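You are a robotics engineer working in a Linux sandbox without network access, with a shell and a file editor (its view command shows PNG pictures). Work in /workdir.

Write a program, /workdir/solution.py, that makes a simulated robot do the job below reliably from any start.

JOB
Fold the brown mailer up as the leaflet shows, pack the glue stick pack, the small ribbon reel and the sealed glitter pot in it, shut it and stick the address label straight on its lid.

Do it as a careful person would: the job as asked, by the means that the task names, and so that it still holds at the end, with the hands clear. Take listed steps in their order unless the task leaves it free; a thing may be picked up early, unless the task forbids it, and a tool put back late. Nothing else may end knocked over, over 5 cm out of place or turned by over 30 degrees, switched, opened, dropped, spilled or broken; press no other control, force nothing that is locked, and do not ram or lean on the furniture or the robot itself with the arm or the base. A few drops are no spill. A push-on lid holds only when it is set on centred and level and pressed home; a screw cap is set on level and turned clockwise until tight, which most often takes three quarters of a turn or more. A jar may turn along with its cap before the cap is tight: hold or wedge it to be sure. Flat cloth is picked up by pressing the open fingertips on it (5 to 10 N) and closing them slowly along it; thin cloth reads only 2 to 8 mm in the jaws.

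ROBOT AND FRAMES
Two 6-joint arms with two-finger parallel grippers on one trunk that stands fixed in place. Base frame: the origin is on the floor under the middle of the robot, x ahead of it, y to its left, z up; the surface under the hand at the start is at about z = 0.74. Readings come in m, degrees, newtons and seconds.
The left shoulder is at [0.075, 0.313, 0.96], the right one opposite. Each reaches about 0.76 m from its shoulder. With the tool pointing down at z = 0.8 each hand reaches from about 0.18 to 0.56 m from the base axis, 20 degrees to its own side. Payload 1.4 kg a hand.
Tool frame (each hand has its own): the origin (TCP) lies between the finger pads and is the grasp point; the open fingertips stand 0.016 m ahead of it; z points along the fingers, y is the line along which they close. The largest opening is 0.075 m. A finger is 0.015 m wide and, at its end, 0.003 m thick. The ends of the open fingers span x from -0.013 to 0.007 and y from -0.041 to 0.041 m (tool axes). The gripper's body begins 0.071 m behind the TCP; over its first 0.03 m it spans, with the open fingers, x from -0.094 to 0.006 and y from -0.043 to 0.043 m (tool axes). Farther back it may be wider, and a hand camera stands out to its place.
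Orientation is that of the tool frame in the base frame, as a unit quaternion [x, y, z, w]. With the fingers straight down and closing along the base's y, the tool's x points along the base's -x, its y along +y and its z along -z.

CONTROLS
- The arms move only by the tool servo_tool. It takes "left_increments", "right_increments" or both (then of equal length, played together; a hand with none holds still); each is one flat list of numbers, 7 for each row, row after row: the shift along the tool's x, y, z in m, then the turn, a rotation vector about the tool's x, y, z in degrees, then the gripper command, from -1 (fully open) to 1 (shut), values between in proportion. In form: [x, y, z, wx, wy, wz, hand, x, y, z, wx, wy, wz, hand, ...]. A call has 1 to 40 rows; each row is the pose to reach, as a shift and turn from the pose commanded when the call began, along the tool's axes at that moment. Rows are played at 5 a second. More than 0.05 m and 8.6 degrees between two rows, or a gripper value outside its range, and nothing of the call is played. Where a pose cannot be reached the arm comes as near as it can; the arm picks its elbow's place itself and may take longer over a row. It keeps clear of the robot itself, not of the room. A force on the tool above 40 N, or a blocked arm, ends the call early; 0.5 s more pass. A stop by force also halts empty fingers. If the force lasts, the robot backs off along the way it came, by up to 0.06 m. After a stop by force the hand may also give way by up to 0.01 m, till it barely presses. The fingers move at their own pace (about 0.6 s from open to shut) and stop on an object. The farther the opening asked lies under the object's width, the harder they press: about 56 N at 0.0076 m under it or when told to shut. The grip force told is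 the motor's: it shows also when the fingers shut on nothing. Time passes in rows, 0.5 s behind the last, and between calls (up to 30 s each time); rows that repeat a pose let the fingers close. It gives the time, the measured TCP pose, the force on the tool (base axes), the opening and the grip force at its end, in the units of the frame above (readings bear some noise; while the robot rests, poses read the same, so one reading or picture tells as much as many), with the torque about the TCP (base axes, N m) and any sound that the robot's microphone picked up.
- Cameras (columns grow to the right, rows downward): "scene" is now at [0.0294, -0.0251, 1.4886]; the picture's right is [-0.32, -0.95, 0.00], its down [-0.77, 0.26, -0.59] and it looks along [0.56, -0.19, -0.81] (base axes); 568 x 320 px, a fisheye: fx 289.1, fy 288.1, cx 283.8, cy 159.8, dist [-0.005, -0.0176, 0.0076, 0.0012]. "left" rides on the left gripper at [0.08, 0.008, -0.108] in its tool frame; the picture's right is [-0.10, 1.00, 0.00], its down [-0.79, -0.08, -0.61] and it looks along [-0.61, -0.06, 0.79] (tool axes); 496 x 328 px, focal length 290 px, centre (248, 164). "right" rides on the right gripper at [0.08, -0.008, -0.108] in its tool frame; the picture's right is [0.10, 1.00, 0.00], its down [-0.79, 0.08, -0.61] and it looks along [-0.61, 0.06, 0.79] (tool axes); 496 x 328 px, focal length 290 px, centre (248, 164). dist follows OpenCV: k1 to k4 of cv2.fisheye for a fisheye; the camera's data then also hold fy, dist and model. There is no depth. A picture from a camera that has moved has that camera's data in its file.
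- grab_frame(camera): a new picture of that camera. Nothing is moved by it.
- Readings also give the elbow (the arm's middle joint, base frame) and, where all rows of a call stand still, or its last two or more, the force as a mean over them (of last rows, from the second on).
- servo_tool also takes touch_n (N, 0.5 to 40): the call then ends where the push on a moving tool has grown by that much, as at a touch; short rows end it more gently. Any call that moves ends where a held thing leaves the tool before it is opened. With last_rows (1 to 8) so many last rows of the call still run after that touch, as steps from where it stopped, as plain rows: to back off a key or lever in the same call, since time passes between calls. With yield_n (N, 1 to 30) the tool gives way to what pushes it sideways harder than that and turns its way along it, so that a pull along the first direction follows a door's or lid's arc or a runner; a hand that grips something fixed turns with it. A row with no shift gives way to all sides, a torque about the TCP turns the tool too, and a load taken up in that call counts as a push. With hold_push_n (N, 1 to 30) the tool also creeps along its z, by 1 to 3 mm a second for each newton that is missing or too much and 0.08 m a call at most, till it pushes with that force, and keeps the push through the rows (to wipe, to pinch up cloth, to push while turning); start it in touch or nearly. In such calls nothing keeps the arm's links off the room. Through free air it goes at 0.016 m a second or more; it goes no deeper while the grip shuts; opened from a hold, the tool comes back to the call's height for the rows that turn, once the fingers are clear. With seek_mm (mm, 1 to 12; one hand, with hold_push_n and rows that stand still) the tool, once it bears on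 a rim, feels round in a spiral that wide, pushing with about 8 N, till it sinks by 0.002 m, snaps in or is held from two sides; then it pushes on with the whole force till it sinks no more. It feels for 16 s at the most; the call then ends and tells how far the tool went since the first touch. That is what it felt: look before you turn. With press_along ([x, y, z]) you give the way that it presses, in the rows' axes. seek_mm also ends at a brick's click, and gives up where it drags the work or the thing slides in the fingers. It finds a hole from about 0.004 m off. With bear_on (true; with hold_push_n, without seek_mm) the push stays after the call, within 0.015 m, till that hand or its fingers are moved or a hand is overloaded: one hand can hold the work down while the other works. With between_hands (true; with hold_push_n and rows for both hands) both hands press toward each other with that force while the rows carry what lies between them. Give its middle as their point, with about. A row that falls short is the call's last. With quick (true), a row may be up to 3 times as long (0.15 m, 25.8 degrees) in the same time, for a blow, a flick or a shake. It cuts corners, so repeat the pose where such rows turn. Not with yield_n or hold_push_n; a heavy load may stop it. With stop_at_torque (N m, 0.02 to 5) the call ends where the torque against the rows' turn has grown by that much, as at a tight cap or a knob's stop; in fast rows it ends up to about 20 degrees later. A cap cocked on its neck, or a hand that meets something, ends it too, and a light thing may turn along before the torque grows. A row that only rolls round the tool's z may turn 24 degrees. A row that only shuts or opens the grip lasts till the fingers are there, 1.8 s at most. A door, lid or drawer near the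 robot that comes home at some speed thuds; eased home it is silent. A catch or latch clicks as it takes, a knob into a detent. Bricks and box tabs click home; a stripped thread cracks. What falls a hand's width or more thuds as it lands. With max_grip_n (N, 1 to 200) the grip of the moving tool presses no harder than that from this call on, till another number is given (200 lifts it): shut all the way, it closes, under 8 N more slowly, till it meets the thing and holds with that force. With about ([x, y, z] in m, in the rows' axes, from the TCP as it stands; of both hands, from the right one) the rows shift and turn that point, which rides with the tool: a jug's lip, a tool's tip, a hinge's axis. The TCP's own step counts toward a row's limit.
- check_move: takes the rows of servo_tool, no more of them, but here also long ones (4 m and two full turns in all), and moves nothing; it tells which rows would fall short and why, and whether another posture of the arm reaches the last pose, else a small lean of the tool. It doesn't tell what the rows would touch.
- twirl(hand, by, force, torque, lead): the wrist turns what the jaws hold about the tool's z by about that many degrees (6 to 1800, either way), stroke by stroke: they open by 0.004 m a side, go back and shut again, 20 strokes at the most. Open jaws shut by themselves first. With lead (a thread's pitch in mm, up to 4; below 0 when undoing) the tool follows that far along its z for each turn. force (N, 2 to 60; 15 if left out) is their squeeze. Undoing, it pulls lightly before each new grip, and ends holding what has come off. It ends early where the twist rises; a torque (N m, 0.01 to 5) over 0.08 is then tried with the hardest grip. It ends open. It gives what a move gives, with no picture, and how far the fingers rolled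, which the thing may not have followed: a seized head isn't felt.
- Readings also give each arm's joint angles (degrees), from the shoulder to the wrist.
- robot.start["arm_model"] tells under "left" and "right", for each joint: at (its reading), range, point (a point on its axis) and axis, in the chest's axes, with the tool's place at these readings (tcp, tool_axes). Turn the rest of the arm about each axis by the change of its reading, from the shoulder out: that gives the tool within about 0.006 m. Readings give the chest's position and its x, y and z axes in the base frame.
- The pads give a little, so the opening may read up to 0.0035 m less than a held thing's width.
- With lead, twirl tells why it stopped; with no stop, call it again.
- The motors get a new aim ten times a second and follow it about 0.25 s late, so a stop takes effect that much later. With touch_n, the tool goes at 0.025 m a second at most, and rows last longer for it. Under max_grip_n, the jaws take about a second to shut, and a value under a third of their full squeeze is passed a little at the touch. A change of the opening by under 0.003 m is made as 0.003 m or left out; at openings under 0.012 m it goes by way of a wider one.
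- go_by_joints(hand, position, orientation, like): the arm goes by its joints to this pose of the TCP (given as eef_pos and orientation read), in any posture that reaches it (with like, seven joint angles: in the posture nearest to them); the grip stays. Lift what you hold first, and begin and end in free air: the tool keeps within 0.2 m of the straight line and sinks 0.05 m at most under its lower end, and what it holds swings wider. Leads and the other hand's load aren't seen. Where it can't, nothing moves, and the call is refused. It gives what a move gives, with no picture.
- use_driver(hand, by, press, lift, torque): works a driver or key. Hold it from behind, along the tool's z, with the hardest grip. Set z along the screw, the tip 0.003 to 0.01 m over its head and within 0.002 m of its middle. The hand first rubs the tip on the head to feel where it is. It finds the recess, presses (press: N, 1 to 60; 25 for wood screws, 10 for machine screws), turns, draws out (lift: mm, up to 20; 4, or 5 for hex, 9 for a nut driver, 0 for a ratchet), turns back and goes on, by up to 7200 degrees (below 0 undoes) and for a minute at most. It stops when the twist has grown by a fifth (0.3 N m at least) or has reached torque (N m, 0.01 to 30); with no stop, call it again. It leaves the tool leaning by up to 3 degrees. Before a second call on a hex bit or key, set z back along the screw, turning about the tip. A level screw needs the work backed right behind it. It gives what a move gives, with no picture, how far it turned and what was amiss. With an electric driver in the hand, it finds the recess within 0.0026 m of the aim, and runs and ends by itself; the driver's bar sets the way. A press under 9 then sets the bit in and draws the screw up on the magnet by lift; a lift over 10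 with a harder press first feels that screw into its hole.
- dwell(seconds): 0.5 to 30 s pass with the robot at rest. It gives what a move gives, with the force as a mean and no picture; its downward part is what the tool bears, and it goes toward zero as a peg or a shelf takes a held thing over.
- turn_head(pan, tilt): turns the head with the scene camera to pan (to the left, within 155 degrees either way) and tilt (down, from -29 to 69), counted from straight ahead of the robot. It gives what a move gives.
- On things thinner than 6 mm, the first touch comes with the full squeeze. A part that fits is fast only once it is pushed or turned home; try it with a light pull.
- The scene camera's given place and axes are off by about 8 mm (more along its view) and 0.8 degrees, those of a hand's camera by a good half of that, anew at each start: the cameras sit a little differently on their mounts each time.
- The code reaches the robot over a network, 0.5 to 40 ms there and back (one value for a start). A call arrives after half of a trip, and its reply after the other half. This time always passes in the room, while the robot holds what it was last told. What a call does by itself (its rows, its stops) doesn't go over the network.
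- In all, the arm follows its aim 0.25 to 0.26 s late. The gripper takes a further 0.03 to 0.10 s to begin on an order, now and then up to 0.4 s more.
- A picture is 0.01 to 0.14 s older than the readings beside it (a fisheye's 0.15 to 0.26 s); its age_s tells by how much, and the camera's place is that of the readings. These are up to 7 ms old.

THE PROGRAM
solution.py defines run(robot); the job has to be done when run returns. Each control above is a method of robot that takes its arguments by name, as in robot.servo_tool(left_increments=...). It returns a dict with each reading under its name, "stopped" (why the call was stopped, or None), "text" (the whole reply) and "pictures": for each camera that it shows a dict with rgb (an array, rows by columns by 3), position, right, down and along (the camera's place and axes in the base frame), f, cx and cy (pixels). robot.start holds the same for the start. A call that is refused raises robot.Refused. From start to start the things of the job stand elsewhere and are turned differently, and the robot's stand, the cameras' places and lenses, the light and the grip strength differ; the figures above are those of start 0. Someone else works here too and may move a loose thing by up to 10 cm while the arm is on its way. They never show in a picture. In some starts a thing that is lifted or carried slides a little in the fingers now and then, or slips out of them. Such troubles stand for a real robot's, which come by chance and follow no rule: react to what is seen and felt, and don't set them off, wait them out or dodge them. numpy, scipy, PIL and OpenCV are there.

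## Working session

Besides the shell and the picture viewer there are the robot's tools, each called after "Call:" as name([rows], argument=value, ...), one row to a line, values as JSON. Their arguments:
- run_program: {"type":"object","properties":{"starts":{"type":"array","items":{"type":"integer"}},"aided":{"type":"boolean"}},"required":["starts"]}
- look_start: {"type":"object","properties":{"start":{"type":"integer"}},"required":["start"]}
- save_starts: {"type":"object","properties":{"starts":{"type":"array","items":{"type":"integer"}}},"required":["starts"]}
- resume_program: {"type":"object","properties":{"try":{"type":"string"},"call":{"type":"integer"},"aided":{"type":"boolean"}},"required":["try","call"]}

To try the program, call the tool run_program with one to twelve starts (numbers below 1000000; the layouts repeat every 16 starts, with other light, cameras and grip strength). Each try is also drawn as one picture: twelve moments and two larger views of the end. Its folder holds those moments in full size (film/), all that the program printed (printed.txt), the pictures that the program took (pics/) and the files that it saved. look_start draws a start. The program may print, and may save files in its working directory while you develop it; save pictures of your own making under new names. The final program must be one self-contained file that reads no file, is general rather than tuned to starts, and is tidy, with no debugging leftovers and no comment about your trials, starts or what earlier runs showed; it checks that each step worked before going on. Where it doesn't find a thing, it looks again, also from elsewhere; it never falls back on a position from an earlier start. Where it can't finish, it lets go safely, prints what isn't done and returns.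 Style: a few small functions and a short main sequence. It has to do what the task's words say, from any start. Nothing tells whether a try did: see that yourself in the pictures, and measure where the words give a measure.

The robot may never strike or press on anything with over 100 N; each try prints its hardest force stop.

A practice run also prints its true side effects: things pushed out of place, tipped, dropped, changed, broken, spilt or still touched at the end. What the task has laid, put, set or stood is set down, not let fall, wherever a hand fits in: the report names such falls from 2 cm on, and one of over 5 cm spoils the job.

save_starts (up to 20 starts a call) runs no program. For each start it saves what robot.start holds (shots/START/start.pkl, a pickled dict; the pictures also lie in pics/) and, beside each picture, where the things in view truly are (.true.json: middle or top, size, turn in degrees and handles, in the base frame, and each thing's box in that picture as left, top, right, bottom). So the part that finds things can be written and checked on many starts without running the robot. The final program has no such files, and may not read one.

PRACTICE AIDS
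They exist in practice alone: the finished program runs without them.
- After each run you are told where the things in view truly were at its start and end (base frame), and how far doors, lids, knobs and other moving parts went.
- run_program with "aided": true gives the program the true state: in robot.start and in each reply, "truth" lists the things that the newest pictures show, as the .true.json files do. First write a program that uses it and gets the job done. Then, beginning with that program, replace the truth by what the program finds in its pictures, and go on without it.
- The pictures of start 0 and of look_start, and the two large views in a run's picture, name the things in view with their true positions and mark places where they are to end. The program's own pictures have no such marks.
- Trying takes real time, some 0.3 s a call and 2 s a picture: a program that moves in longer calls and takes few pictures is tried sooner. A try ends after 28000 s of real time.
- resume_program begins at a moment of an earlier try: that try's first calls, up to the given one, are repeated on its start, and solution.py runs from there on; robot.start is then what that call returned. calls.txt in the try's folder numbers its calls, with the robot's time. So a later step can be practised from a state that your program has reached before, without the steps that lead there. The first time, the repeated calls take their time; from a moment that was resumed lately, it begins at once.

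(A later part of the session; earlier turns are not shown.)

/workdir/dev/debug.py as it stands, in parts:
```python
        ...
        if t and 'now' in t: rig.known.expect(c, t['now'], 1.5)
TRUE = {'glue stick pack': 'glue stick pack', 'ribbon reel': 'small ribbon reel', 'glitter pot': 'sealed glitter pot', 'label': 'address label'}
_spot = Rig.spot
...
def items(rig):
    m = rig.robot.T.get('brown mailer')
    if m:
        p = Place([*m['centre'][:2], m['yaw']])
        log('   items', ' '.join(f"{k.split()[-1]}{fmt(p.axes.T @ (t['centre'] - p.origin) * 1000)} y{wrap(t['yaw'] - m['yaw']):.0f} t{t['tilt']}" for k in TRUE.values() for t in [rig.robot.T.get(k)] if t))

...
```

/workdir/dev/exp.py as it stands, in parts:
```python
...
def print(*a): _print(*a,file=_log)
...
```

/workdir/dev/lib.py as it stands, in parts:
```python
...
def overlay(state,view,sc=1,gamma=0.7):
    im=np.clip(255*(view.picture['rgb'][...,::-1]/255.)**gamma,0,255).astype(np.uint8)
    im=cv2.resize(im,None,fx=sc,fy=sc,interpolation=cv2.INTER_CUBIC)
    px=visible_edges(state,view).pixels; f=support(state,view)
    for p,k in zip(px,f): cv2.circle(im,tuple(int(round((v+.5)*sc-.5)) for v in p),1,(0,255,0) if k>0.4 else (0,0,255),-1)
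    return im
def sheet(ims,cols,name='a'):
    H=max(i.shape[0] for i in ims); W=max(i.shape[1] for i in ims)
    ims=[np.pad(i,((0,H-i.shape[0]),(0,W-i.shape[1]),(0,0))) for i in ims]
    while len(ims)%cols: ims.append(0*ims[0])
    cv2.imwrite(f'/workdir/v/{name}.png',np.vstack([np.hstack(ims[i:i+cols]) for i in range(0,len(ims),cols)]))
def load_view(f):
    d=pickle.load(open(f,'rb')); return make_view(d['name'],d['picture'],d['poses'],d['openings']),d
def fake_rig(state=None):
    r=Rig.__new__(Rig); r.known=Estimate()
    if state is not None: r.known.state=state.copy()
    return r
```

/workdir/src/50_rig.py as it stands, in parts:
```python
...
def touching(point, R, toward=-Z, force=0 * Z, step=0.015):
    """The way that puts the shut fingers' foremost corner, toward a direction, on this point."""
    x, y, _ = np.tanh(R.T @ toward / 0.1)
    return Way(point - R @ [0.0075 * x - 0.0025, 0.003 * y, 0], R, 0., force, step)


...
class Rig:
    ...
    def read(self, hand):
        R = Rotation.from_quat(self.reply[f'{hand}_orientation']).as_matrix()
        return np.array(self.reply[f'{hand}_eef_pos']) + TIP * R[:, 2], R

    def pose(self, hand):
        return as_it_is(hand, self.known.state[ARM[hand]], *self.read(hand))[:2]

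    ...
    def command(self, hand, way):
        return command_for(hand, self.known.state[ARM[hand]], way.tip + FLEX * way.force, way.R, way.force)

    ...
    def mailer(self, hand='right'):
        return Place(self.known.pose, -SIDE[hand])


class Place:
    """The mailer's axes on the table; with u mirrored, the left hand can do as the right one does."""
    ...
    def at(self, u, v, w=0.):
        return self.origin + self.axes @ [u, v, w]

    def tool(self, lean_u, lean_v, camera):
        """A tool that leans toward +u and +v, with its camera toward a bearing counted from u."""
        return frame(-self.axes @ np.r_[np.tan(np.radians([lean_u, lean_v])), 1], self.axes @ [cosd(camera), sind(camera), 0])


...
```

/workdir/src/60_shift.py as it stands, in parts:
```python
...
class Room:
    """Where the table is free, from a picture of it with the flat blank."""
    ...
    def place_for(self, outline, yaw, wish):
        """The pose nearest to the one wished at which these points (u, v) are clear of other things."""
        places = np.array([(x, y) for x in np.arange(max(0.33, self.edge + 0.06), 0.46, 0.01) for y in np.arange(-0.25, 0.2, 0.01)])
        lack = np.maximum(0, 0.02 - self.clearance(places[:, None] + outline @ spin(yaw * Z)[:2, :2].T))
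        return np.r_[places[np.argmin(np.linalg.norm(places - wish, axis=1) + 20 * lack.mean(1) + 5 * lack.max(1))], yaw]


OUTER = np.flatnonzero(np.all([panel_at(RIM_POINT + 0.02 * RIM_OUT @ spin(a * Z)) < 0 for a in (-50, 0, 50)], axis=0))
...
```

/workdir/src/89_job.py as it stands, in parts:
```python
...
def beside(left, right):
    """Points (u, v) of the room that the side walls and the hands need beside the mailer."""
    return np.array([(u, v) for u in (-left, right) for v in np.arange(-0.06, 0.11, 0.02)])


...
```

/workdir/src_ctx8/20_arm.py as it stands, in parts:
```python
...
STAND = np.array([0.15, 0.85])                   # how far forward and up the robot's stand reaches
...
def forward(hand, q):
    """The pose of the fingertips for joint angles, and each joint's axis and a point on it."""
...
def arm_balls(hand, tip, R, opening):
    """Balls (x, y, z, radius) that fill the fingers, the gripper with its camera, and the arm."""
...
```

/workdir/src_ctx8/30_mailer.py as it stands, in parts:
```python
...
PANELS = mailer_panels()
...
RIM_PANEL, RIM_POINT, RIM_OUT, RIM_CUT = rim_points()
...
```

```bash
cd /workdir && F='s/ 74[0-9]\) / /; s/ t0 / /'; for s in 0 6 10 7; do echo "## $s"; sed -n '/^-- 7/,/TROUBLE\|^== s8/p' runs/093_start$s/log.txt | grep -vE "^ {2,4}[~Fa-z]|look|!!" | sed -E "$F" | cut -c1-140; done
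```

```text
## 0
-- 7 rolling the right wall
157 arrive: l(-15 7 19) e(2 -1 0) F(-1 -1 1) w0 | (390 -36 -91 
158 press: l(-22 2 1) e(-6 -6 -6) F(-3 -3 24) w0 | (390 -36 -91 
159 arrive: r(175 -24 96) e(-1 -4 -6) F(0 -3 0) w60 | (390 -36 -91 
161 arrive: r(177 -16 25) e(1 4 1) F(-0 1 1) w60 | (390 -36 -91 
162 raise_side: r(122 -21 89) e(-1 -1 3) F(0 2 -1) w30 | (390 -36 -91 Rinner=4 Router=58 Rtop=4
163 crease_top: r(129 -26 40) e(-0 -2 1) F(1 0 1) w30 | (390 -36 -91 Rinner=1 Router=35 Rtop=1
164 grip r(129 -27 39) F(1 -0 1) w2.0/56N | (390 -36 -91 Rinner=0 Router=43
165 crease_top: r(133 -26 35) e(-2 -2 2) F(-0 2 1) w2/56N | (390 -36 -91 Rinner=2 Router=39 Rtop=12
166 crease_top: r(137 -28 29) e(-1 -4 3) F(1 2 3) w2/56N | (390 -36 -92 Rinner=4 Router=30 Rtop=34
167 crease_top: r(140 -28 19) e(1 -4 2) F(0 2 3) w2/56N | (390 -36 -92 Router=19 Rtop=69
168 crease_top: r(129 -27 40) e(-0 -3 1) F(-3 3 -2) w2/56N | (390 -36 -92 Rinner=-1 Router=44 Rtop=39
169 grip r(130 -27 40) F(-1 1 -0) w25.2/0N | (390 -36 -92 Router=38 Rtop=35
170 arrive: r(140 -24 107) e(1 -0 2) F(-1 -1 -1) w25 | (390 -36 -92 Rinner=1 Rtop=33
171 arrive: r(169 20 160) e(-1 0 0) F(-1 -1 0) w0 | (390 -36 -92 
172 arrive: r(113 94 103) e(-1 -0 -1) F(1 1 1) w0 | (390 -36 -92 
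173 nudge: r(109 39 110) e(3 -4 -4) F(1 6 -0) w0 | (390 -36 -92 back=93 lid=4 Rwing=6
174 arrive: r(154 94 150) e(2 -0 -0) F(-0 -1 -1) w0 | (390 -37 -92 back=89 lid=2 Rwing=1
175 arrive: r(171 18 158) e(1 -2 -2) F(1 3 -0) w0 | (390 -37 -92 
176 arrive: r(68 -87 41) e(0 -0 1) F(1 -0 1) w0 | (390 -37 -92 Router=33
177 nudge: r(65 -53 47) e(1 -1 1) F(0 -5 0) w0 | (390 -37 -92 front=93 RfrontE=87
178 arrive: r(98 -100 91) e(1 -1 0) F(-2 1 -1) w0 | (390 -37 -92 front=87 RfrontE=86
179 arrive: r(166 -10 73) e(-3 1 3) F(1 -3 3) w10 | (390 -37 -92 Rinner=4 Router=19 Rtop=48
180 roll_side: r(111 -11 48) e(3 -0 -2) F(3 -0 5) w60/1N | (390 -37 -92 Rinner=10 Router=32 Rtop=104
181 insist: r(113 -11 39) e(26 -0 -14) F(13 -5 8) w56/33N | (391 -36 -92 Rinner=12 Router=22 Rtop=114
182 insist: r(111 -12 30) e(38 -1 -23) F(16 -3 5) w56/54N | (392 -33 -93 RfrontE=89 Rinner=25 Router=13 Rtop=116
183 insist: r(113 -12 18) e(43 -1 -23) F(9 1 1) w51/27N | (393 -33 -93 RfrontE=87 Rinner=98 Router=8 Rtop=65
184 insist: r(111 -12 15) e(41 -1 -11) F(7 4 3) w50/54N | (393 -33 -93 RfrontE=113 Rinner=101 Router=12 Rtop=74
185 insist: r(110 -12 11) e(40 -1 -3) F(9 -1 5) w50/54N | (393 -33 -93 front=83 RfrontE=141 Router=13 Rtop=83
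186 insist: r(111 -11 11) e(36 -0 -3) F(4 -0 1) w50/53N | (393 -33 -93 front=81 RfrontE=138
187 insist: r(112 -11 11) e(26 -0 -4) F(3 2 2) w50/53N | (393 -33 -93 front=79 RfrontE=132 Router=12 Rtop=82
188 insist: r(118 -11 9) e(29 0 -4) F(-1 1 10) w50/53N | (393 -33 -93 RfrontE=130 Rinner=103 Router=10
189 insist: r(117 -11 9) e(28 -0 -4) F(-2 -1 10) w50/53N | (393 -33 -93 
190 insist: r(111 -11 10) e(26 -0 -1) F(6 0 2) w50/53N | (393 -33 -93 front=78 Router=11 Rtop=81
191 insist: r(110 -11 13) e(35 -0 -1) F(6 2 1) w50/53N | (393 -33 -93 RfrontE=131 Rinner=102 Router=14
192 insist: r(111 -11 12) e(25 -0 -3) F(2 -0 1) w50/53N | (393 -33 -93 front=77 RfrontE=128 Router=13 Rtop=80
193 insist: r(119 -12 8) e(30 -1 -5) F(-2 -3 14) w50/53N | (393 -33 -93 Rinner=105 Router=10
194 insist: r(119 -11 8) e(30 -0 -5) F(-2 -1 15) w50/52N | (393 -33 -93 
195 insist: r(112 -11 9) e(27 -0 -2) F(7 -2 4) w50/53N | (393 -33 -93 Rinner=104
196 insist: r(111 -12 12) e(35 -1 -2) F(7 -2 2) w50/53N | (393 -33 -93 RfrontE=131 Rinner=102 Router=14
197 insist: r(112 -11 11) e(26 -0 -4) F(3 0 1) w50/53N | (393 -33 -93 front=75 RfrontE=128 Router=12
198 insist: r(117 -11 8) e(28 -0 -5) F(-0 1 15) w50/53N | (393 -33 -93 Rinner=104 Router=10
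199 insist: r(117 -11 8) e(28 -0 -5) F(1 0 15) w50/53N | (393 -33 -93 
200 insist: r(111 -11 11) e(26 -0 -0) F(6 0 1) w50/53N | (393 -33 -93 Rinner=103 Router=11
201 grip r(112 -11 10) F(6 0 2) w50.3/53N | (393 -33 -93 
202 arrive: r(84 -26 72) e(-1 21 -5) F(-3 10 -13) w50/50N | (385 -36 751) -98 t6 back=73 front=72 Louter=6 RbackE=130 Rinner=102 Router=62 R
203 arrive: r(95 -2 73) e(-14 -1 1) F(-2 2 -8) w50/53N | (396 -45 752) -90 t7 RbackE=128 RfrontE=126
204 press: r(102 -7 53) e(-8 -6 -8) F(-3 4 -1) w50/53N | (392 -48 -90 back=77 front=76 Louter=1 RbackE=142 RfrontE=140 Router=68
205 arrive: r(99 -4 91) e(-11 -4 -9) F(-5 5 -14) w50/51N | (394 -50 760) -90 t12 back=72 front=71 Louter=12 RbackE=113 RfrontE=112 Router=57
   >> stopped in row 1 (right hand): the held thing left the tool; the commanded pose is now the measured one
206 arrive: l(-9 7 11) e(9 -1 -86) F(-0 -0 1) w0 | (389 -43 -91 back=73 Louter=0 RbackE=90 RfrontE=86 Rinner=61 Router=32 Rtop=36
   TROUBLE a move ended early: stopped in row 1 (right hand): the held thing left the tool; the commanded pose is now the measured one
## 6
-- 7 rolling the right wall
147 arrive: l(-15 11 22) e(2 3 3) F(1 0 1) w0 | (410 26 -92 
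148 press: l(-21 1 0) e(-5 -7 -6) F(-0 -1 21) w0 | (410 26 -92 
149 arrive: r(181 -17 99) e(5 3 -3) F(2 -2 -0) w60 | (410 26 -92 
151 arrive: r(174 -21 25) e(-2 -1 1) F(-0 -1 1) w60 | (410 26 -92 
152 raise_side: r(123 -22 87) e(-0 -2 1) F(-1 2 -1) w30 | (410 26 -92 front=86 Rinner=4 Router=56 Rtop=4
153 crease_top: r(129 -28 39) e(-1 -4 -0) F(1 -0 0) w30 | (410 26 -92 Rinner=2 Router=34 Rtop=2
154 grip r(129 -28 39) F(0 0 -0) w2.1/54N | (410 26 -92 Rinner=0 Router=43
155 crease_top: r(134 -29 34) e(-1 -5 1) F(-2 1 1) w2/55N | (410 26 -92 Rinner=4 Router=36 Rtop=13
156 crease_top: r(138 -29 24) e(-0 -5 -1) F(-0 4 1) w2/54N | (410 26 -92 Router=23 Rtop=41
157 crease_top: r(139 -30 17) e(-1 -6 -1) F(2 -1 2) w2/54N | (410 26 -92 Router=14 Rtop=73
158 crease_top: r(129 -28 39) e(-0 -4 0) F(-2 4 -2) w2/54N | (410 26 -92 Rinner=2 Router=39 Rtop=40
159 grip r(129 -29 38) F(-1 1 0) w25.2/0N | (410 26 -92 Router=34 Rtop=37
160 arrive: r(139 -26 106) e(-0 -2 1) F(-1 1 -1) w25 | (410 26 -92 Rtop=35
161 arrive: r(168 20 160) e(-2 0 -0) F(0 1 0) w0 | (410 26 -92 
162 arrive: r(116 99 102) e(1 -1 0) F(0 1 0) w0 | (410 26 -92 
163 nudge: r(111 41 110) e(4 -1 -5) F(1 4 0) w0 | (410 26 -92 back=91 lid=4 Rwing=7
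164 arrive: r(154 101 145) e(1 2 -3) F(0 0 -1) w0 | (410 26 -92 back=88 lid=1 Rwing=1
165 arrive: r(169 19 161) e(-1 -1 1) F(0 -3 -1) w0 | (410 26 -92 
166 arrive: r(66 -86 43) e(-1 -0 2) F(2 -1 0) w0 | (410 26 -92 Router=29
167 nudge: r(67 -56 45) e(3 -4 -2) F(0 -5 -1) w0 | (410 26 -92 front=91 RfrontE=85 Router=27
168 arrive: r(97 -97 91) e(0 1 -1) F(-1 1 -1) w0 | (410 26 -92 front=88 RfrontE=84
169 arrive: r(170 -12 71) e(0 -1 1) F(0 0 3) w10 | (410 26 -92 Router=21 Rtop=43
170 roll_side: r(106 -11 48) e(-2 -0 -2) F(0 1 1) w60 | (410 26 -92 Rinner=10 Router=42 Rtop=100
171 insist: r(87 -13 49) e(-1 -2 -4) F(2 -1 2) w52 | (410 26 -92 front=86 RbackE=86 RfrontE=85 Rinner=8 Router=60 Rtop=94
172 insist: r(72 -13 49) e(-0 -2 -4) F(1 0 2) w48 | (410 26 -92 back=87 RbackE=89 RfrontE=89 Rinner=5 Router=86 Rtop=80
173 insist: r(71 -15 35) e(1 -4 -6) F(1 -1 2) w48 | (410 26 -92 Rinner=11 Router=87 Rtop=98
174 insist: r(70 -14 21) e(0 -3 -5) F(1 -0 2) w44 | (410 26 -92 Rinner=38 Router=88
175 insist: r(68 -13 12) e(-2 -2 -2) F(1 -1 2) w44 | (410 26 -92 Rinner=43
176 insist: r(77 -12 10) e(1 -1 -4) F(-1 1 0) w31 | (410 26 -92 Rinner=60
   >> stopped in row 1 (left hand): the force on the tool passed its limit at 40 N (the readings are from after the stop); the commanded pos
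177 insist: r(82 -13 12) e(-4 -2 -3) F(0 -0 -1) w8/54N | (411 27 -92 Rinner=112 Router=90 Rtop=68
   TROUBLE a move ended early: stopped in row 1 (left hand): the force on the tool passed its limit at 40 N (the readings are from after the
## 10
-- 7 rolling the right wall
143 arrive: l(-12 11 26) e(5 4 8) F(0 1 0) w0 | (401 -58 -92 
144 press: l(-19 -1 -3) e(-2 -9 -9) F(0 -2 21) w0 | (400 -58 -92 
145 arrive: r(176 -21 101) e(-0 -1 -1) F(1 -1 -0) w60 | (400 -58 -92 
147 arrive: r(176 -19 25) e(-0 1 1) F(1 1 2) w60 | (400 -58 -92 
148 raise_side: r(124 -20 86) e(0 -0 0) F(-1 1 0) w30 | (401 -58 -92 front=84 Rinner=4 Router=54 Rtop=5
149 crease_top: r(131 -26 38) e(1 -2 -1) F(1 0 1) w30 | (401 -58 -92 Rinner=2 Router=32 Rtop=1
150 grip r(131 -27 37) F(0 -1 0) w2.1/60N | (401 -58 -92 Rinner=3 Router=38 Rtop=3
151 crease_top: r(134 -26 34) e(-0 -2 0) F(1 3 3) w2/60N | (401 -58 -92 Rinner=8 Router=34 Rtop=12
152 crease_top: r(137 -27 25) e(-1 -3 -1) F(0 2 2) w2/60N | (400 -58 -92 Rinner=10 Router=23 Rtop=35
153 crease_top: r(137 -27 16) e(-2 -3 -1) F(-1 1 2) w2/60N | (400 -58 -92 Rinner=9 Router=11 Rtop=71
154 crease_top: r(130 -26 37) e(0 -2 -2) F(-1 1 -1) w2/60N | (401 -58 -92 Rinner=4 Router=35 Rtop=43
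155 grip r(130 -25 37) F(-1 1 -1) w25.0/0N | (401 -58 -92 Rinner=2 Router=33 Rtop=36
156 arrive: r(139 -24 104) e(1 -0 -1) F(0 0 -2) w25 | (401 -58 -92 Rtop=34
157 arrive: r(170 20 161) e(0 0 1) F(-1 -2 0) w0 | (401 -58 -92 
158 arrive: r(113 98 103) e(-1 -1 1) F(-0 -0 1) w0 | (401 -58 -92 
159 nudge: r(109 38 110) e(3 -4 -4) F(1 3 -0) w0 | (401 -58 -92 back=93 lid=4 Rwing=6
160 arrive: r(155 97 145) e(2 -1 -3) F(-1 -1 -1) w0 | (401 -58 -92 back=88 lid=2 Rwing=2
161 arrive: r(168 21 161) e(-2 1 1) F(-0 1 0) w0 | (401 -58 -92 
162 arrive: r(70 -90 38) e(2 -3 -2) F(1 -1 1) w0 | (401 -58 -92 Router=30
163 nudge: r(66 -55 45) e(2 -4 -2) F(1 -5 0) w0 | (401 -58 -92 front=91 Router=19
164 arrive: r(95 -98 92) e(-2 1 1) F(-1 0 -2) w0 | (401 -58 -92 front=86
165 arrive: r(170 -11 70) e(0 -0 0) F(-0 -0 0) w10 | (401 -58 -92 Router=22
166 roll_side: r(114 -14 44) e(6 -3 -6) F(2 -1 2) w60 | (401 -58 -92 
167 insist: r(89 -15 46) e(1 -4 -7) F(1 -0 -0) w52 | (401 -58 -92 Router=51
168 insist: r(77 -14 44) e(4 -3 -9) F(3 0 0) w47/1N | (401 -58 -92 front=84 RfrontE=85 Rinner=-0 Router=68 Rtop=28
169 insist: r(80 -15 31) e(10 -4 -10) F(1 2 2) w47 | (401 -58 -92 RfrontE=83 Rinner=3 Router=57 Rtop=43
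170 insist: r(81 -20 16) e(11 -9 -10) F(2 -2 1) w42 | (401 -58 -92 RfrontE=84 Rinner=6 Router=64 Rtop=56
   >> stopped in row 2 (right hand): the held thing left the tool; the commanded pose is now the measured one
171 insist: r(83 -18 11) e(13 -7 -3) F(-0 -1 1) w42 | (401 -58 -92 front=83 RfrontE=86 Rinner=7 Router=72 Rtop=61
   >> stopped in row 14 (left hand): the arm was blocked; the commanded pose is now the measured one
172 insist: r(81 -18 10) e(11 -7 -4) F(1 -1 1) w42/2N l(-11 10 9) e(7 2 3) F(-1 -0 0) w0 | (401 -57 -92 
   TROUBLE a move ended early: stopped in row 14 (left hand): the arm was blocked; the commanded pose is now the measured one
## 7
-- 7 rolling the right wall
160 arrive: l(-12 9 22) e(4 1 3) F(-1 -0 1) w0 | (391 -45 -90 
161 press: l(-22 1 -1) e(-5 -7 -8) F(-2 -2 24) w0 | (391 -44 -90 
162 arrive: r(177 -20 100) e(1 0 -2) F(0 -1 0) w60 | (391 -44 -90 
164 arrive: r(177 -18 24) e(1 2 -0) F(0 0 1) w60 | (391 -44 -90 Router=19
165 raise_side: r(121 -19 91) e(-2 1 5) F(-1 -1 -0) w30 | (391 -44 -90 front=85 Rinner=4 Router=55 Rtop=5
166 crease_top: r(127 -24 42) e(-3 -0 3) F(1 1 1) w30 | (391 -44 -90 Rinner=2 Router=34 Rtop=1
167 grip r(127 -24 41) F(1 0 0) w2.1/51N | (391 -44 -90 Router=41
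168 crease_top: r(131 -23 37) e(-4 1 4) F(-1 4 0) w2/51N | (391 -44 -90 Rinner=5 Router=36 Rtop=12
169 crease_top: r(134 -24 29) e(-4 0 3) F(0 2 2) w2/51N | (391 -45 -90 Rinner=7 Router=25 Rtop=37
170 crease_top: r(136 -23 20) e(-4 1 3) F(-0 1 3) w2/51N | (391 -45 -90 Router=14 Rtop=71
171 crease_top: r(126 -23 41) e(-4 1 3) F(-0 1 -0) w2/51N | (391 -45 -90 Rinner=3 Router=40 Rtop=39
172 grip r(127 -23 41) F(-1 1 -0) w25.2/0N | (391 -45 -90 Rinner=2 Router=35 Rtop=36
173 arrive: r(137 -25 108) e(-2 -1 3) F(-0 -1 -1) w25 | (391 -45 -90 Rtop=34
174 arrive: r(170 21 161) e(-0 1 1) F(0 0 1) w0 | (391 -45 -90 
175 arrive: r(112 95 104) e(-2 -1 0) F(1 -3 0) w0 | (391 -45 -90 
176 nudge: r(109 39 111) e(3 -3 -3) F(-0 0 1) w0 | (391 -45 -90 back=93 lid=4 Router=31 Rwing=6
177 arrive: r(156 96 149) e(3 1 -1) F(-1 -6 -1) w0 | (391 -45 -90 back=89 lid=2 Rwing=1
178 arrive: r(169 22 160) e(-1 2 0) F(-1 3 0) w0 | (391 -45 -90 
179 arrive: r(68 -89 40) e(1 -4 -2) F(1 -1 -0) w0 | (391 -45 -90 
180 nudge: r(66 -53 46) e(2 -2 -0) F(1 -5 -1) w0 | (391 -45 -90 front=93 RfrontE=87 Router=30
181 arrive: r(95 -97 92) e(-1 1 0) F(-1 0 -1) w0 | (391 -45 -90 front=86 RfrontE=83
182 arrive: r(168 -10 72) e(-1 1 2) F(-0 -0 1) w10 | (391 -45 -90 
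183 roll_side: r(105 -11 51) e(-3 -0 1) F(0 1 3) w60/1N | (391 -45 -90 front=85 RfrontE=85 Rinner=9 Router=64 Rtop=79
184 insist: r(85 -12 52) e(-2 -1 -1) F(1 0 2) w52 | (391 -45 -90 RfrontE=87 Rinner=7 Router=78 Rtop=76
185 insist: r(67 -13 53) e(-5 -2 -0) F(2 -0 1) w48 | (391 -45 -90 RfrontE=90 Rinner=6 Router=90 Rtop=70
186 insist: r(69 -14 37) e(-1 -3 -4) F(0 -2 2) w48 | (391 -45 -90 Rinner=13 Rtop=95
187 insist: r(67 -13 24) e(-3 -2 -2) F(-0 -1 2) w43 | (391 -45 -90 Rinner=36 Rtop=97
188 insist: r(66 -11 15) e(-4 0 1) F(0 -2 3) w43 | (391 -45 -90 Rinner=42 Rtop=98
189 insist: r(72 -9 14) e(-3 2 0) F(-1 -0 -1) w32 | (391 -45 -90 Rinner=56
190 insist: r(82 -9 15) e(-4 2 0) F(-4 2 0) w8/51N | (392 -45 -90 RbackE=90 Rinner=113 Rtop=67
191 insist: r(86 -11 13) e(-3 0 0) F(-9 -0 12) w8/51N | (392 -45 -90 
192 insist: r(90 -12 8) e(1 -1 -5) F(-7 1 4) w17/3N | (392 -46 -90 Rinner=101 Router=90 Rtop=79
193 insist: r(81 -9 12) e(-4 2 1) F(0 -0 -0) w16 | (392 -46 -90 Rinner=100
194 insist: r(75 -10 15) e(-0 1 1) F(1 -0 -0) w32 | (392 -46 -90 
   >> heard: click
195 insist: r(83 -9 15) e(-3 2 -0) F(-2 1 -1) w9/51N | (392 -46 -90 front=86 Rinner=101
196 insist: r(89 -13 11) e(-0 -2 -2) F(-8 -2 14) w9/51N | (392 -46 -90 
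197 insist: r(91 -14 5) e(2 -3 -8) F(-9 1 6) w16/4N | (392 -46 -90 front=88 Rinner=99 Rtop=81
198 insist: r(81 -8 11) e(-4 3 0) F(-0 0 0) w16 | (392 -47 -90 
199 grip r(82 -9 11) F(0 0 -0) w25.5/0N | (392 -47 -90 
200 arrive: r(86 -48 78) e(1 -0 1) F(1 0 0) w26 | (392 -47 -90 
201 arrive: r(79 0 70) e(-2 1 -2) F(-1 2 2) w0 | (392 -47 -90 
202 press: r(82 -3 58) e(1 -2 -2) F(-1 -0 12) w0 | (392 -47 -90 Rinner=91 Rtop=88
203 arrive: r(81 2 102) e(0 2 1) F(1 -0 -1) w0 | (392 -47 -90 
204 arrive: l(-19 9 96) e(1 1 -1) F(-1 -1 -1) w0 | (392 -46 -90 
205 arrive: l(-229 -123 247) e(0 -3 -3) F(0 1 -1) w0 r(230 -116 248) e(-1 0 -2) F(1 1 1) w0 | (392 -46 -90 
208 SURVEY Router 90>87/89 Rinner 90>81/90 cpu1.2
   CHEAT right inner
== s8: call 208, t=0 s, real 1061 s
```

```bash
cd /workdir && cat dev/lib.py; cat > dev/u1.py <<'E'
exec(open('/workdir/dev/kit.py').read())
def from_mark(run,name):
    d=pickle.load(open(glob.glob(f'/workdir/runs/{run}*/mark_{name}.pkl')[0],'rb')); rig=fake_rig(); rig.known.state,rig.known.covariance=d['state'],d['covariance']
    rig.room=Room.__new__(Room); vars(rig.room).update(d['room']); return rig
if __name__=='__main__':
  for s in 4,8,0,7,6,10,1:
    rig=from_mark(f'093_start{s}/'[:-1]+('' if s!=1 else ''),'s6') if s!=1 else None
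    if rig is None: continue
    m=rig.mailer('right'); hold=touching(m.at(0.13,-0.025,0.003),m.tool(25,-32,270))._replace(force=-15*Z)
    q=rig.command('right',hold)[0]; tip,R=forward('right',q)[:2]; B=arm_balls('right',tip,R,0.); g=np.hypot(*np.maximum(B[:,[0,2]]-STAND,0).T)-B[:,3]
    m=rig.mailer('left'); h2=touching(m.at(0.02,0.005,0.003),m.tool(35,-20,-10)); q0=rig.command('left',h2)[0]; q1=rig.command('left',h2._replace(force=-20*Z))[0]
    print(s,rig.known.pose.round(3),'gap',round(1000*g.min()),g.argmin(),B[g.argmin()].round(3),'| holder offset',np.linalg.norm(forward('left',q0)[0]-forward('left',q1)[0]).round(3),(q1-q0).round(0))
E
python3 dev/u1.py
```

```text
import glob,pickle,time,sys
for f in sorted(glob.glob('/workdir/src/[1-8]*.py')): exec(open(f).read())
np.set_printoptions(precision=2,suppress=True,linewidth=220)
def read_pose(r,h):
    R=Rotation.from_quat(r[h+'_orientation']).as_matrix(); return np.array(r[h+'_eef_pos'])+TIP*R[:,2],R
def view_of(s):
    r=s['read']; return make_view(s['cam'],s['pic'],{h:read_pose(r,h) for h in SIDE},{h:r[h+'_grip_width'] for h in SIDE})
def overlay(state,view,sc=1,gamma=0.7):
    im=np.clip(255*(view.picture['rgb'][...,::-1]/255.)**gamma,0,255).astype(np.uint8)
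    im=cv2.resize(im,None,fx=sc,fy=sc,interpolation=cv2.INTER_CUBIC)
    px=visible_edges(state,view).pixels; f=support(state,view)
    for p,k in zip(px,f): cv2.circle(im,tuple(int(round((v+.5)*sc-.5)) for v in p),1,(0,255,0) if k>0.4 else (0,0,255),-1)
    return im
def sheet(ims,cols,name='a'):
    H=max(i.shape[0] for i in ims); W=max(i.shape[1] for i in ims)
    ims=[np.pad(i,((0,H-i.shape[0]),(0,W-i.shape[1]),(0,0))) for i in ims]
    while len(ims)%cols: ims.append(0*ims[0])
    cv2.imwrite(f'/workdir/v/{name}.png',np.vstack([np.hstack(ims[i:i+cols]) for i in range(0,len(ims),cols)]))
def load_view(f):
    d=pickle.load(open(f,'rb')); return make_view(d['name'],d['picture'],d['poses'],d['openings']),d
def fake_rig(state=None):
    r=Rig.__new__(Rig); r.known=Estimate()
    if state is not None: r.known.state=state.copy()
    return r
4 [  0.38  -0.01 -90.34] gap -3 26 [ 0.17 -0.18  0.8   0.03] | holder offset 0.136 [ 0.  7.  4. 12.  2.  1.]
8 [  0.39  -0.04 -90.05] gap -1 26 [ 0.17 -0.22  0.81  0.03] | holder offset 0.144 [-0.  7.  4. 12.  1.  1.]
0 [  0.39  -0.04 -90.98] gap 0 26 [ 0.18 -0.2   0.81  0.03] | holder offset 0.143 [ 0.  7.  4. 12.  1.  1.]
7 [  0.39  -0.04 -90.48] gap 5 26 [ 0.18 -0.21  0.81  0.03] | holder offset 0.144 [ 0.  7.  4. 12.  1.  1.]
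6 [  0.4    0.03 -91.23] gap 18 26 [ 0.19 -0.15  0.8   0.03] | holder offset 0.133 [ 0.  7.  4. 11.  2.  1.]
10 [  0.39  -0.05 -91.09] gap 12 26 [ 0.19 -0.22  0.81  0.03] | holder offset 0.148 [ 0.  7.  4. 12.  1.  1.]
```

```bash
cd /workdir && grep -h "blocked\|would meet\|out of reach, app" runs/0[3-9]*/log.txt | sed -E 's/row [0-9]+/row N/g; s/rows [0-9, -]+/rows N/; s/[0-9.]+ m and [0-9.]+ deg/X/' | cut -c1-150 | sort | uniq -c | sort -rn | head -20;  F='s/ 74[0-9]\) / /; s/ t0 / /'; sed -n '/^-- 2/,/TROUBLE/p' runs/093_start9/log.txt | grep -v "look [lr]" | sed -E "$F" | cut -c1-130
```

```text
      5    >> right hand out of reach, approached as far as the arm can: row N (row N: the arm would meet the robot's body; short by Xrees)
      3    !! a move ended early: stopped in row N (left hand): the arm was blocked (hand on something outside); the commanded pose is now the measured one {'
      2 <run_path>.Trouble: a move ended early: stopped in row N (left hand): the arm was blocked (hand on something outside); the commanded pose is now the m
      2    >> stopped in row N (left hand): the arm was blocked (hand on something outside); the commanded pose is now the measured one
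      2    >> left hand out of reach, approached as far as the arm can: row N (row N: the arm would meet the robot's body; short by Xrees) | stopped in row N 
      2    !! a move ended early: stopped in row N (left hand): the arm was blocked (arm near the robot's body); the commanded pose is now the measured one {'
      1 <run_path>.Trouble: a move ended early: stopped in row N (right hand): the arm was blocked; the commanded pose is now the measured one
      1 <run_path>.Trouble: a move ended early: stopped in row N (left hand): the arm was blocked (arm near the robot's body); the commanded pose is now the m
      1    TROUBLE a move ended early: stopped in row N (left hand): the arm was blocked; the commanded pose is now the measured one
      1    TROUBLE a move ended early: stopped in row N (left hand): the arm was blocked (hand on something outside); the commanded pose is now the measured o
      1    TROUBLE a move ended early: stopped in row N (left hand): the arm was blocked (arm near the robot's body); the commanded pose is now the measured o
      1    >> stopped in row N (right hand): the arm was blocked; the commanded pose is now the measured one
      1    >> stopped in row N (left hand): the arm was blocked; the commanded pose is now the measured one
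      1    >> heard: click | stopped in row N (left hand): the arm was blocked (hand on something outside); the commanded pose is now the measured one
      1    !! a move ended early: stopped in row N (right hand): the arm was blocked; the commanded pose is now the measured one {'right': [56]}
      1    !! a move ended early: stopped in row N (left hand): the arm was blocked; the commanded pose is now the measured one {'right': [47], 'left': [59]}
-- 2 turning the mailer
94 arrive: r(-1 55 180) e(-1 -3 3) F(-0 0 0) w75 | (385 20 177 LbackE=-17
95 grip r(-1 56 178) F(1 0 0) w2.0/50N | (385 19 177 flap=0
96 carry: r(-8 59 178) e(-0 0 1) F(0 -0 2) w2/50N | (333 -40 -90 flap=1
97 grip r(-8 59 177) F(0 -0 0) w40.1/0N | (333 -40 -90 
98 arrive: r(-11 91 216) e(-1 1 -0) F(-4 -1 0) w40 | (333 -40 -90 
99 arrive: r(231 -73 250) e(1 -3 0) F(0 -0 -0) w0 | (333 -40 -90 
100 arrive: l(-227 -70 251) e(3 -0 1) F(-0 0 0) w0 r(229 -69 248) e(-1 1 -2) F(-1 -1 0) w0 | (333 -40 -90 
103   look scene ok n293 0.81  (342 -40 -90) front=19~1 back=88~1 LbackE=-22~2 RbackE=-21~2 | (333 -40 -90 
103 SURVEY back 88>87/87 cpu1.0
== s3: call 103, t=0 s, real 474 s
-- 3 folding the front wall
104 arrive: l(-20 11 16) e(-3 3 -3) F(1 1 1) w0 | (333 -40 -90 
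105 press: l(-21 7 4) e(-4 -1 -3) F(-2 -2 17) w0 | (333 -40 -90 
106 arrive: r(43 27 132) e(-4 -1 -1) F(1 2 -0) w0 | (333 -40 -90 
107 nudge: r(51 80 131) e(5 3 2) F(-0 -1 1) w0 | (333 -40 -90 back=75
108 arrive: r(85 2 175) e(2 -1 0) F(-2 1 -0) w0 | (333 -40 -90 
109 arrive: l(-15 8 99) e(2 1 2) F(-3 -2 -1) w0 | (334 -40 -90 
   >> left hand out of reach, approached as far as the arm can: row 32 (row 32: the arm would meet the robot's body; short by 0.00
   !! a move ended early: stopped in row 32 (left hand): the arm was blocked (arm near the robot's body); the commanded pose is no
110 arrive: r(113 5 72) e(39 -19 51) F(0 0 -1) w0 l(55 -85 65) e(-2 -0 29) F(0 1 -1) w50 | (334 -40 -90 
   TROUBLE a move ended early: stopped in row 32 (left hand): the arm was blocked (arm near the robot's body); the commanded pose 
```

```bash
cd /workdir && time python3 dev/dry.py 0.40 -0.04; cat > dev/u2.py <<'E'
exec(open('/workdir/dev/u1.py').read().split("if __name__")[0])
L=pickle.load(open('/workdir/dev/layouts.pkl','rb'))
print(type(L), L[0] if not isinstance(L,dict) else list(L.items())[0])
E
python3 dev/u2.py | cut -c1-1500
```

```text
time 662.1999999999994 calls 254
rolling the right wall | park right j5=3 wrists=10 hands=12
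rolling the left wall | park left j5=3 wrists=10 hands=12
sticking the label on | line_up_label right r:joint=13 hands=34 r:stand=45
sticking the label on | park right r:joint=13 r:stand=45 r:Rtop=64
left [('raise_side', (218, -33)), ('bend_ear', (195, 14)), ('crease_top', (171, -37)), ('start_side', (170, -53)), ('roll_side', (147, -23))]
right [('bend_ear', (247, 93)), ('raise_side', (241, -43)), ('crease_top', (238, -37)), ('bend_front_wall', (237, 34)), ('park', (228, -79))]
<class 'dict'> (0, {'brown mailer': {'name': 'brown mailer', 'centre': [0.37, -0.067, 0.741], 'size': [0.176, 0.103, 0.003], 'yaw': -91.0, 'tilt': 0, 'foot_top_z': [0.74, 0.743]}, 'glue stick pack': {'name': 'glue stick pack', 'centre': [0.353, 0.374, 0.761], 'size': [0.104, 0.028, 0.018], 'yaw': 141.0, 'tilt': 0, 'foot_top_z': [0.752, 0.77], 'box': [69, 47, 126, 138]}, 'brown mailer inside': {'name': 'brown mailer inside', 'top': [0.374, -0.067, 0.743], 'size': [0.132, 0.076], 'yaw': -91.0}, 'small ribbon reel': {'name': 'small ribbon reel', 'centre': [0.579, 0.309, 0.76], 'size': [0.054, 0.054, 0.024], 'yaw': 126.0, 'tilt': 18, 'foot_top_z': [0.737, 0.783]}, 'sealed glitter pot': {'name': 'sealed glitter pot', 'centre': [0.491, 0.235, 0.765], 'size': [0.04, 0.04, 0.026], 'yaw': 174.0, 'tilt': 0, 'foot_top_z': [0.752, 0.778], 'box': [21, 178, 61, 210]}, 'brown mailer front wall': {'name': 'brown mailer front wall', 'centre': [0.292, -0.066, 0.741], 'moves': 'turns', 'axis': [0.01, 1.0, 0.0], 'pivot': [0.319, -0.066, 0.741], 'now': 0.0, 'shut_open': [90.0, 0.0]}, 'brown mailer left front ear': {'name': 'brown mailer left front ear', 'centre': [0.295, 0.041, 0.741], 'handles': [[0.299, 0.058, 0.741]], 'moves': 'turns', 'axis': [1.0, -0.01, 0.0], 'pivot': [0.292, 0.019, 0.741], 'now': -0.0, 'shut_open':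 [90.0, 0.0]}, 'brown mailer right front ear': {'name': 'brown mailer right front ear', 'centre': [0.293, -0.173, 0.741], 'handles': [[0.296, -0.19, 0.741]], 'moves': 'turns', 'a
real	0m9.335s
user	0m9.481s
sys	0m0.056s
```

```bash
cd /workdir && cat > dev/u2.py <<'E'
exec(open('/workdir/dev/u1.py').read().split("if __name__")[0])
L=pickle.load(open('/workdir/dev/layouts.pkl','rb'))
def room_of(s):
    f=sorted(glob.glob(f'/workdir/runs/093_start{s}/view*.pkl'))
    if f:
        rig=from_mark(f'093_start{s}/'[:-1] if s!=1 else '093_start1/'[:-1],'s0'); return rig
def from_mark(run,name):
    d=pickle.load(open(f'/workdir/runs/{run}/mark_{name}.pkl','rb')); rig=fake_rig(); rig.known.state,rig.known.covariance=d['state'],d['covariance']
    rig.room=Room.__new__(Room); vars(rig.room).update(d['room']); return rig
def outline(im,pose,col,px):
    for p in PANELS.values():
        P=(p.outline@Place(pose).axes.T+Place(pose).origin)[:,:2]; cv2.polylines(im,[px(P)],True,col,1)
if __name__=='__main__':
  ims=[]
  for s in range(12):
    rig=from_mark(f'093_start{s}','s0'); room=rig.room
    im=cv2.cvtColor(np.uint8(np.where(room.distance==0,60,255)),cv2.COLOR_GRAY2BGR)
    px=lambda P:np.int32(np.round(((np.asarray(P)-room.CORNER)/room.CELL)[...,::-1]))
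    o=np.vstack([RIM_POINT[OUTER,:2],[(u,-0.14) for u in (-0.07,0,0.07)]])
    g1=room.place_for(o,180,np.array([0.38,0.03])); g2=room.place_for(beside(0.205,0.24),-90,np.array([max(0.385,room.edge+0.075),-0.04]))
    outline(im,g1,(200,150,0),px); outline(im,g2,(0,0,220),px)
    for n in 'glue stick pack','small ribbon reel','sealed glitter pot','address label': cv2.circle(im,tuple(int(v) for v in px(L[s][n]['centre'][:2])),3,(0,200,0),-1)
    cv2.line(im,(0,int((room.edge-0.1)/0.004)),(300,int((room.edge-0.1)/0.004)),(0,0,0))
    im=im[::-1,::-1].copy(); cv2.putText(im,f'{s} {g1[0]:.2f},{g1[1]:.2f} {g2[0]:.2f},{g2[1]:.2f}',(3,185),0,0.45,(255,0,0)); ims.append(im)
  sheet(ims,4)
E
python3 dev/u2.py
```

```text
Traceback (most recent call last):
  File "/workdir/dev/u2.py", line 22, in <module>
    for n in 'glue stick pack','small ribbon reel','sealed glitter pot','address label': cv2.circle(im,tuple(int(v) for v in px(L[s][n]['centre'][:2])),3,(0,200,0),-1)
                                                                                                                                ~~~~^^^
KeyError: 'address label'
```

View /workdir/v/a.png

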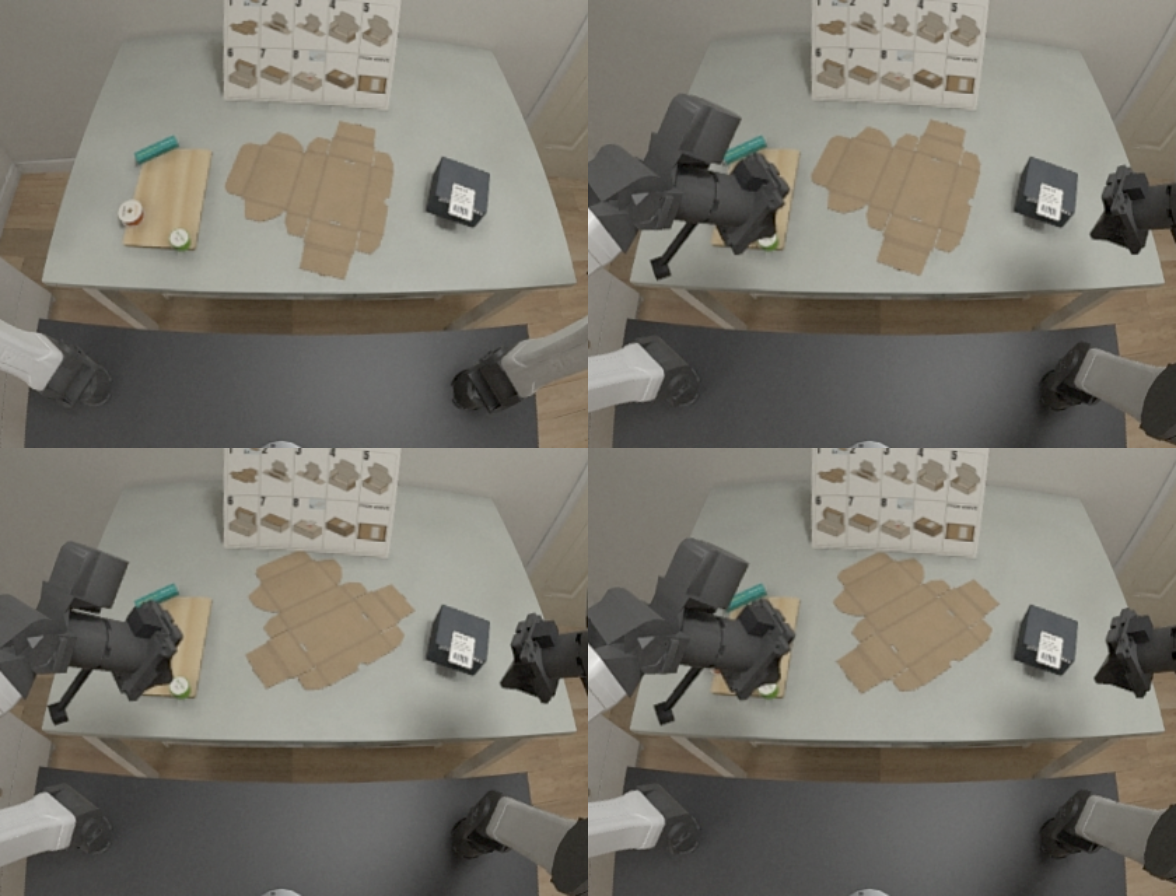

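```bash
cd /workdir && sed -i "s/'sealed glitter pot','address label': cv2/'sealed glitter pot': cv2/" dev/u2.py && python3 dev/u2.py
```

```text
(no output)
```

View /workdir/v/a.png

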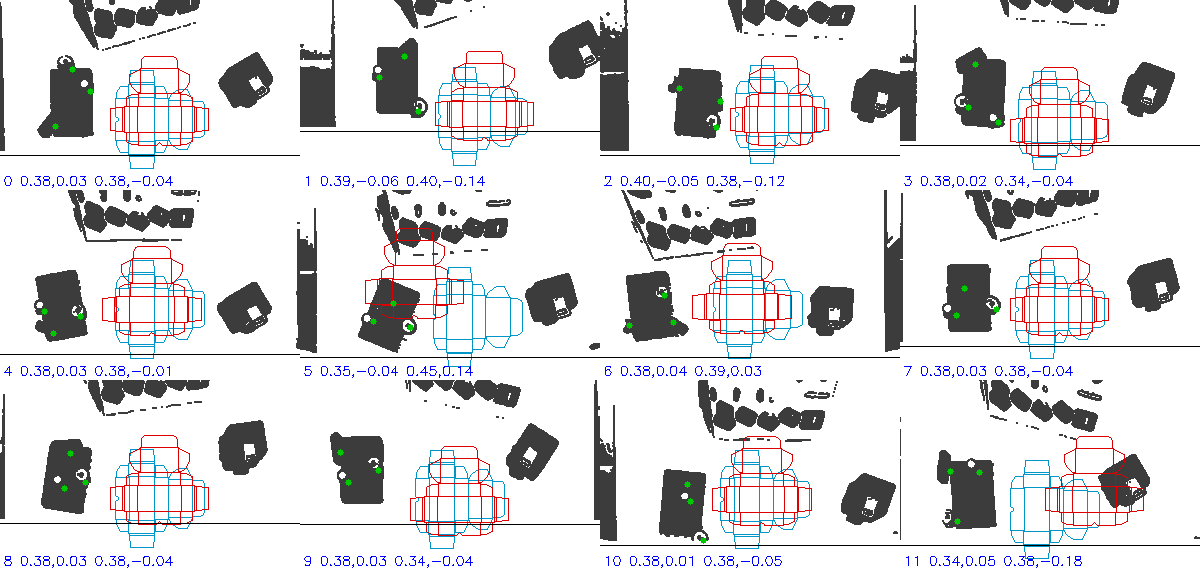

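```bash
cd /workdir && F='s/ 74[0-9]\) / /; s/ t0 / /'; sed -n '/^-- 14/,$p' runs/093_start7/log.txt | grep -vE "look|^ {2,4}[~Fa-z]" | sed -E "$F" | cut -c1-130 | head -30; sed -n '/^-- 10/,/^== s14/p' runs/093_start7/log.txt | sed -E "$F" | grep -E "SURVEY|CHEAT|items|look|spot" | cut -c1-100; ls runs/093_start7/survey*
```

```text
-- 14 packing the ribbon reel
336 arrive: l(-554 -202 210) e(-2 3 -0) F(-1 1 -0) w0 | (402 -42 -92 
337   spot scene ribbon reel: (371 203 760) y-180.0 f0.77 | (371 201 752) y-49 t0
338 arrive: l(-250 -68 103) e(-1 -2 1) F(1 1 1) w75 | (402 -42 -92 
339   spot left ribbon reel: None | (371 201 752) y-49 t0
   TROUBLE the ribbon reel is no longer there
340 arrive: l(-256 -96 179) e(1 1 1) F(-1 -0 -0) w75 | (402 -42 -92 
341 arrive: l(-222 -140 250) e(2 1 -0) F(0 -0 -0) w0 r(236 -121 248) e(1 -0 -2) F(-0 -0 1) w0 | (402 -42 -92 
344 SURVEY  cpu0.3
345 arrive: l(-554 -210 210) e(-1 -4 -0) F(0 -1 1) w0 | (402 -42 -92 
346   spot scene ribbon reel: (371 200 760) y-180.0 f0.75 | (371 201 752) y-49 t0
347 arrive: l(-246 -67 105) e(-0 -1 2) F(1 -2 0) w75 | (402 -42 -92 
348   spot left ribbon reel: (297 113 762) y-22.2 f0.62 | (371 201 752) y-49 t0
349 arrive: l(-170 -121 103) e(1 4 1) F(0 1 0) w75 | (402 -42 -92 
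350   spot left ribbon reel: None | (371 201 752) y-49 t0
865, in go
                             ~~~~~~~~~^^^^^^^^^^^
                       ~~~~^^^^^^^^^^^^
                                     ~~~~~^^^^^^^^^^^^^^^^^^^^^^^^^^^^^^^^^^^^^^^^^^^^^^^^^^^^^^^^^^^^^^^^^^^^^^^^^^^^^^^^^^^^^^^
<run_path>.Trouble: the ribbon reel is no longer there

262   look right ok n103 0.65 dtip(1 5 0) (393 -41 -90) front=88~0 back=89~0 LfrontE=86~1 LbackE=91~
281   look scene ok n321 0.54  (395 -41 -90) front=88~0 back=89~0 LfrontE=86~1 LbackE=91~1 Louter=90
281   look left ok n239 0.65 dtip(-1 1 0) (395 -42 -90) front=88~0 back=89~0 LfrontE=86~1 LbackE=91~
281   look right ok n219 0.60 dtip(1 -1 0) (396 -41 -90) front=88~0 back=89~0 LfrontE=86~1 LbackE=91
281 SURVEY lid 1>-0/-2 Rwing 90>88/89 cpu1.3
285   look left ok n72 0.56 dtip(0 -3 0) (397 -41 -90) front=88~0 back=89~0 LfrontE=86~1 LbackE=91~1
301   look scene ok n267 0.57  (398 -41 -93) front=88~0 back=89~0 lid=30~3 LfrontE=86~1 LbackE=91~1 
301   look left FAIL n230 0.46 dtip(0 0 0) (398 -41 -93) front=88~0 back=89~0 lid=30~3 LfrontE=86~1 
301   look right ok n222 0.51 dtip(0 -1 0) (398 -41 -93) front=88~0 back=89~0 lid=30~1 LfrontE=86~1 
301 SURVEY lid -0>30/0 Lwing 90>-9/93 cpu1.2
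   CHEAT lid
   CHEAT left wing
303   look left ok n192 0.60 dtip(-2 -0 0) (398 -42 -93) front=88~0 back=89~0 LfrontE=86~1 LbackE=91
317   look scene ok n423 0.61  (399 -40 -93) front=88~0 back=89~0 lid=-36~2 flap=51~3 LfrontE=86~1 L
317   look left ok n341 0.66 dtip(-1 0 0) (399 -41 -93) front=88~0 back=89~0 lid=-36~1 flap=51~2 Lfr
317   look right ok n337 0.70 dtip(1 -1 1) (399 -40 -93) front=88~0 back=89~0 lid=-37~1 flap=51~2 Lf
317 SURVEY lid -36>-37/-37 flap 57>51/56 cpu1.1
319   spot scene glue stick pack: (463 347 759) y-130.4 f0.79 | (464 343 761) y144 t0
321   spot left glue stick pack: (466 343 758) y-126.7 f0.95 | (464 343 761) y144 t0
323   spot left glue stick pack: (466 344 758) y-126.5 f0.95 | (464 343 761) y144 t0
335   look scene ok n422 0.60  (401 -41 -92) front=88~0 back=89~0 lid=-36~1 flap=51~2 LfrontE=86~1 L
335   look left ok n339 0.68 dtip(-0 -0 0) (401 -41 -93) front=88~0 back=89~0 lid=-36~1 flap=51~2 Lf
335   look right ok n341 0.67 dtip(1 -0 0) (401 -41 -93) front=88~0 back=89~0 lid=-36~1 flap=51~2 Lf
335 SURVEY  cpu0.3
runs/093_start7/survey0045.pkl
runs/093_start7/survey0073.pkl
runs/093_start7/survey0086.pkl
runs/093_start7/survey0096.pkl
runs/093_start7/survey0113.pkl
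runs/093_start7/survey0129.pkl
runs/093_start7/survey0145.pkl
runs/093_start7/survey0159.pkl
runs/093_start7/survey0208.pkl
runs/093_start7/survey0222.pkl
runs/093_start7/survey0258.pkl
runs/093_start7/survey0281.pkl
runs/093_start7/survey0301.pkl
runs/093_start7/survey0317.pkl
runs/093_start7/survey0335.pkl
runs/093_start7/survey0344.pkl
```

```bash
cd /workdir && cat > dev/u3.py <<'E'
exec(open('/workdir/dev/lib.py').read())
ims=[]
for n in 337,339,348,350:
    v,d=load_view(f'/workdir/runs/093_start7/view{n:04d}.pkl'); im=v.picture['rgb'][...,::-1]
    im=np.clip(255*(im/255.)**0.8,0,255).astype(np.uint8); ims.append(im[:,:496] if v.name=='scene' else im)
for n in 299,300,301:
    v,d=load_view(f'/workdir/runs/093_start7/view{n:04d}.pkl'); im=overlay(d['state'],v)
    ims.append(cv2.resize(im[40:204,160:408],None,fx=2,fy=2) if v.name=='scene' else im)
sheet(ims,3)
E
python3 dev/u3.py
```

```text
(no output)
```

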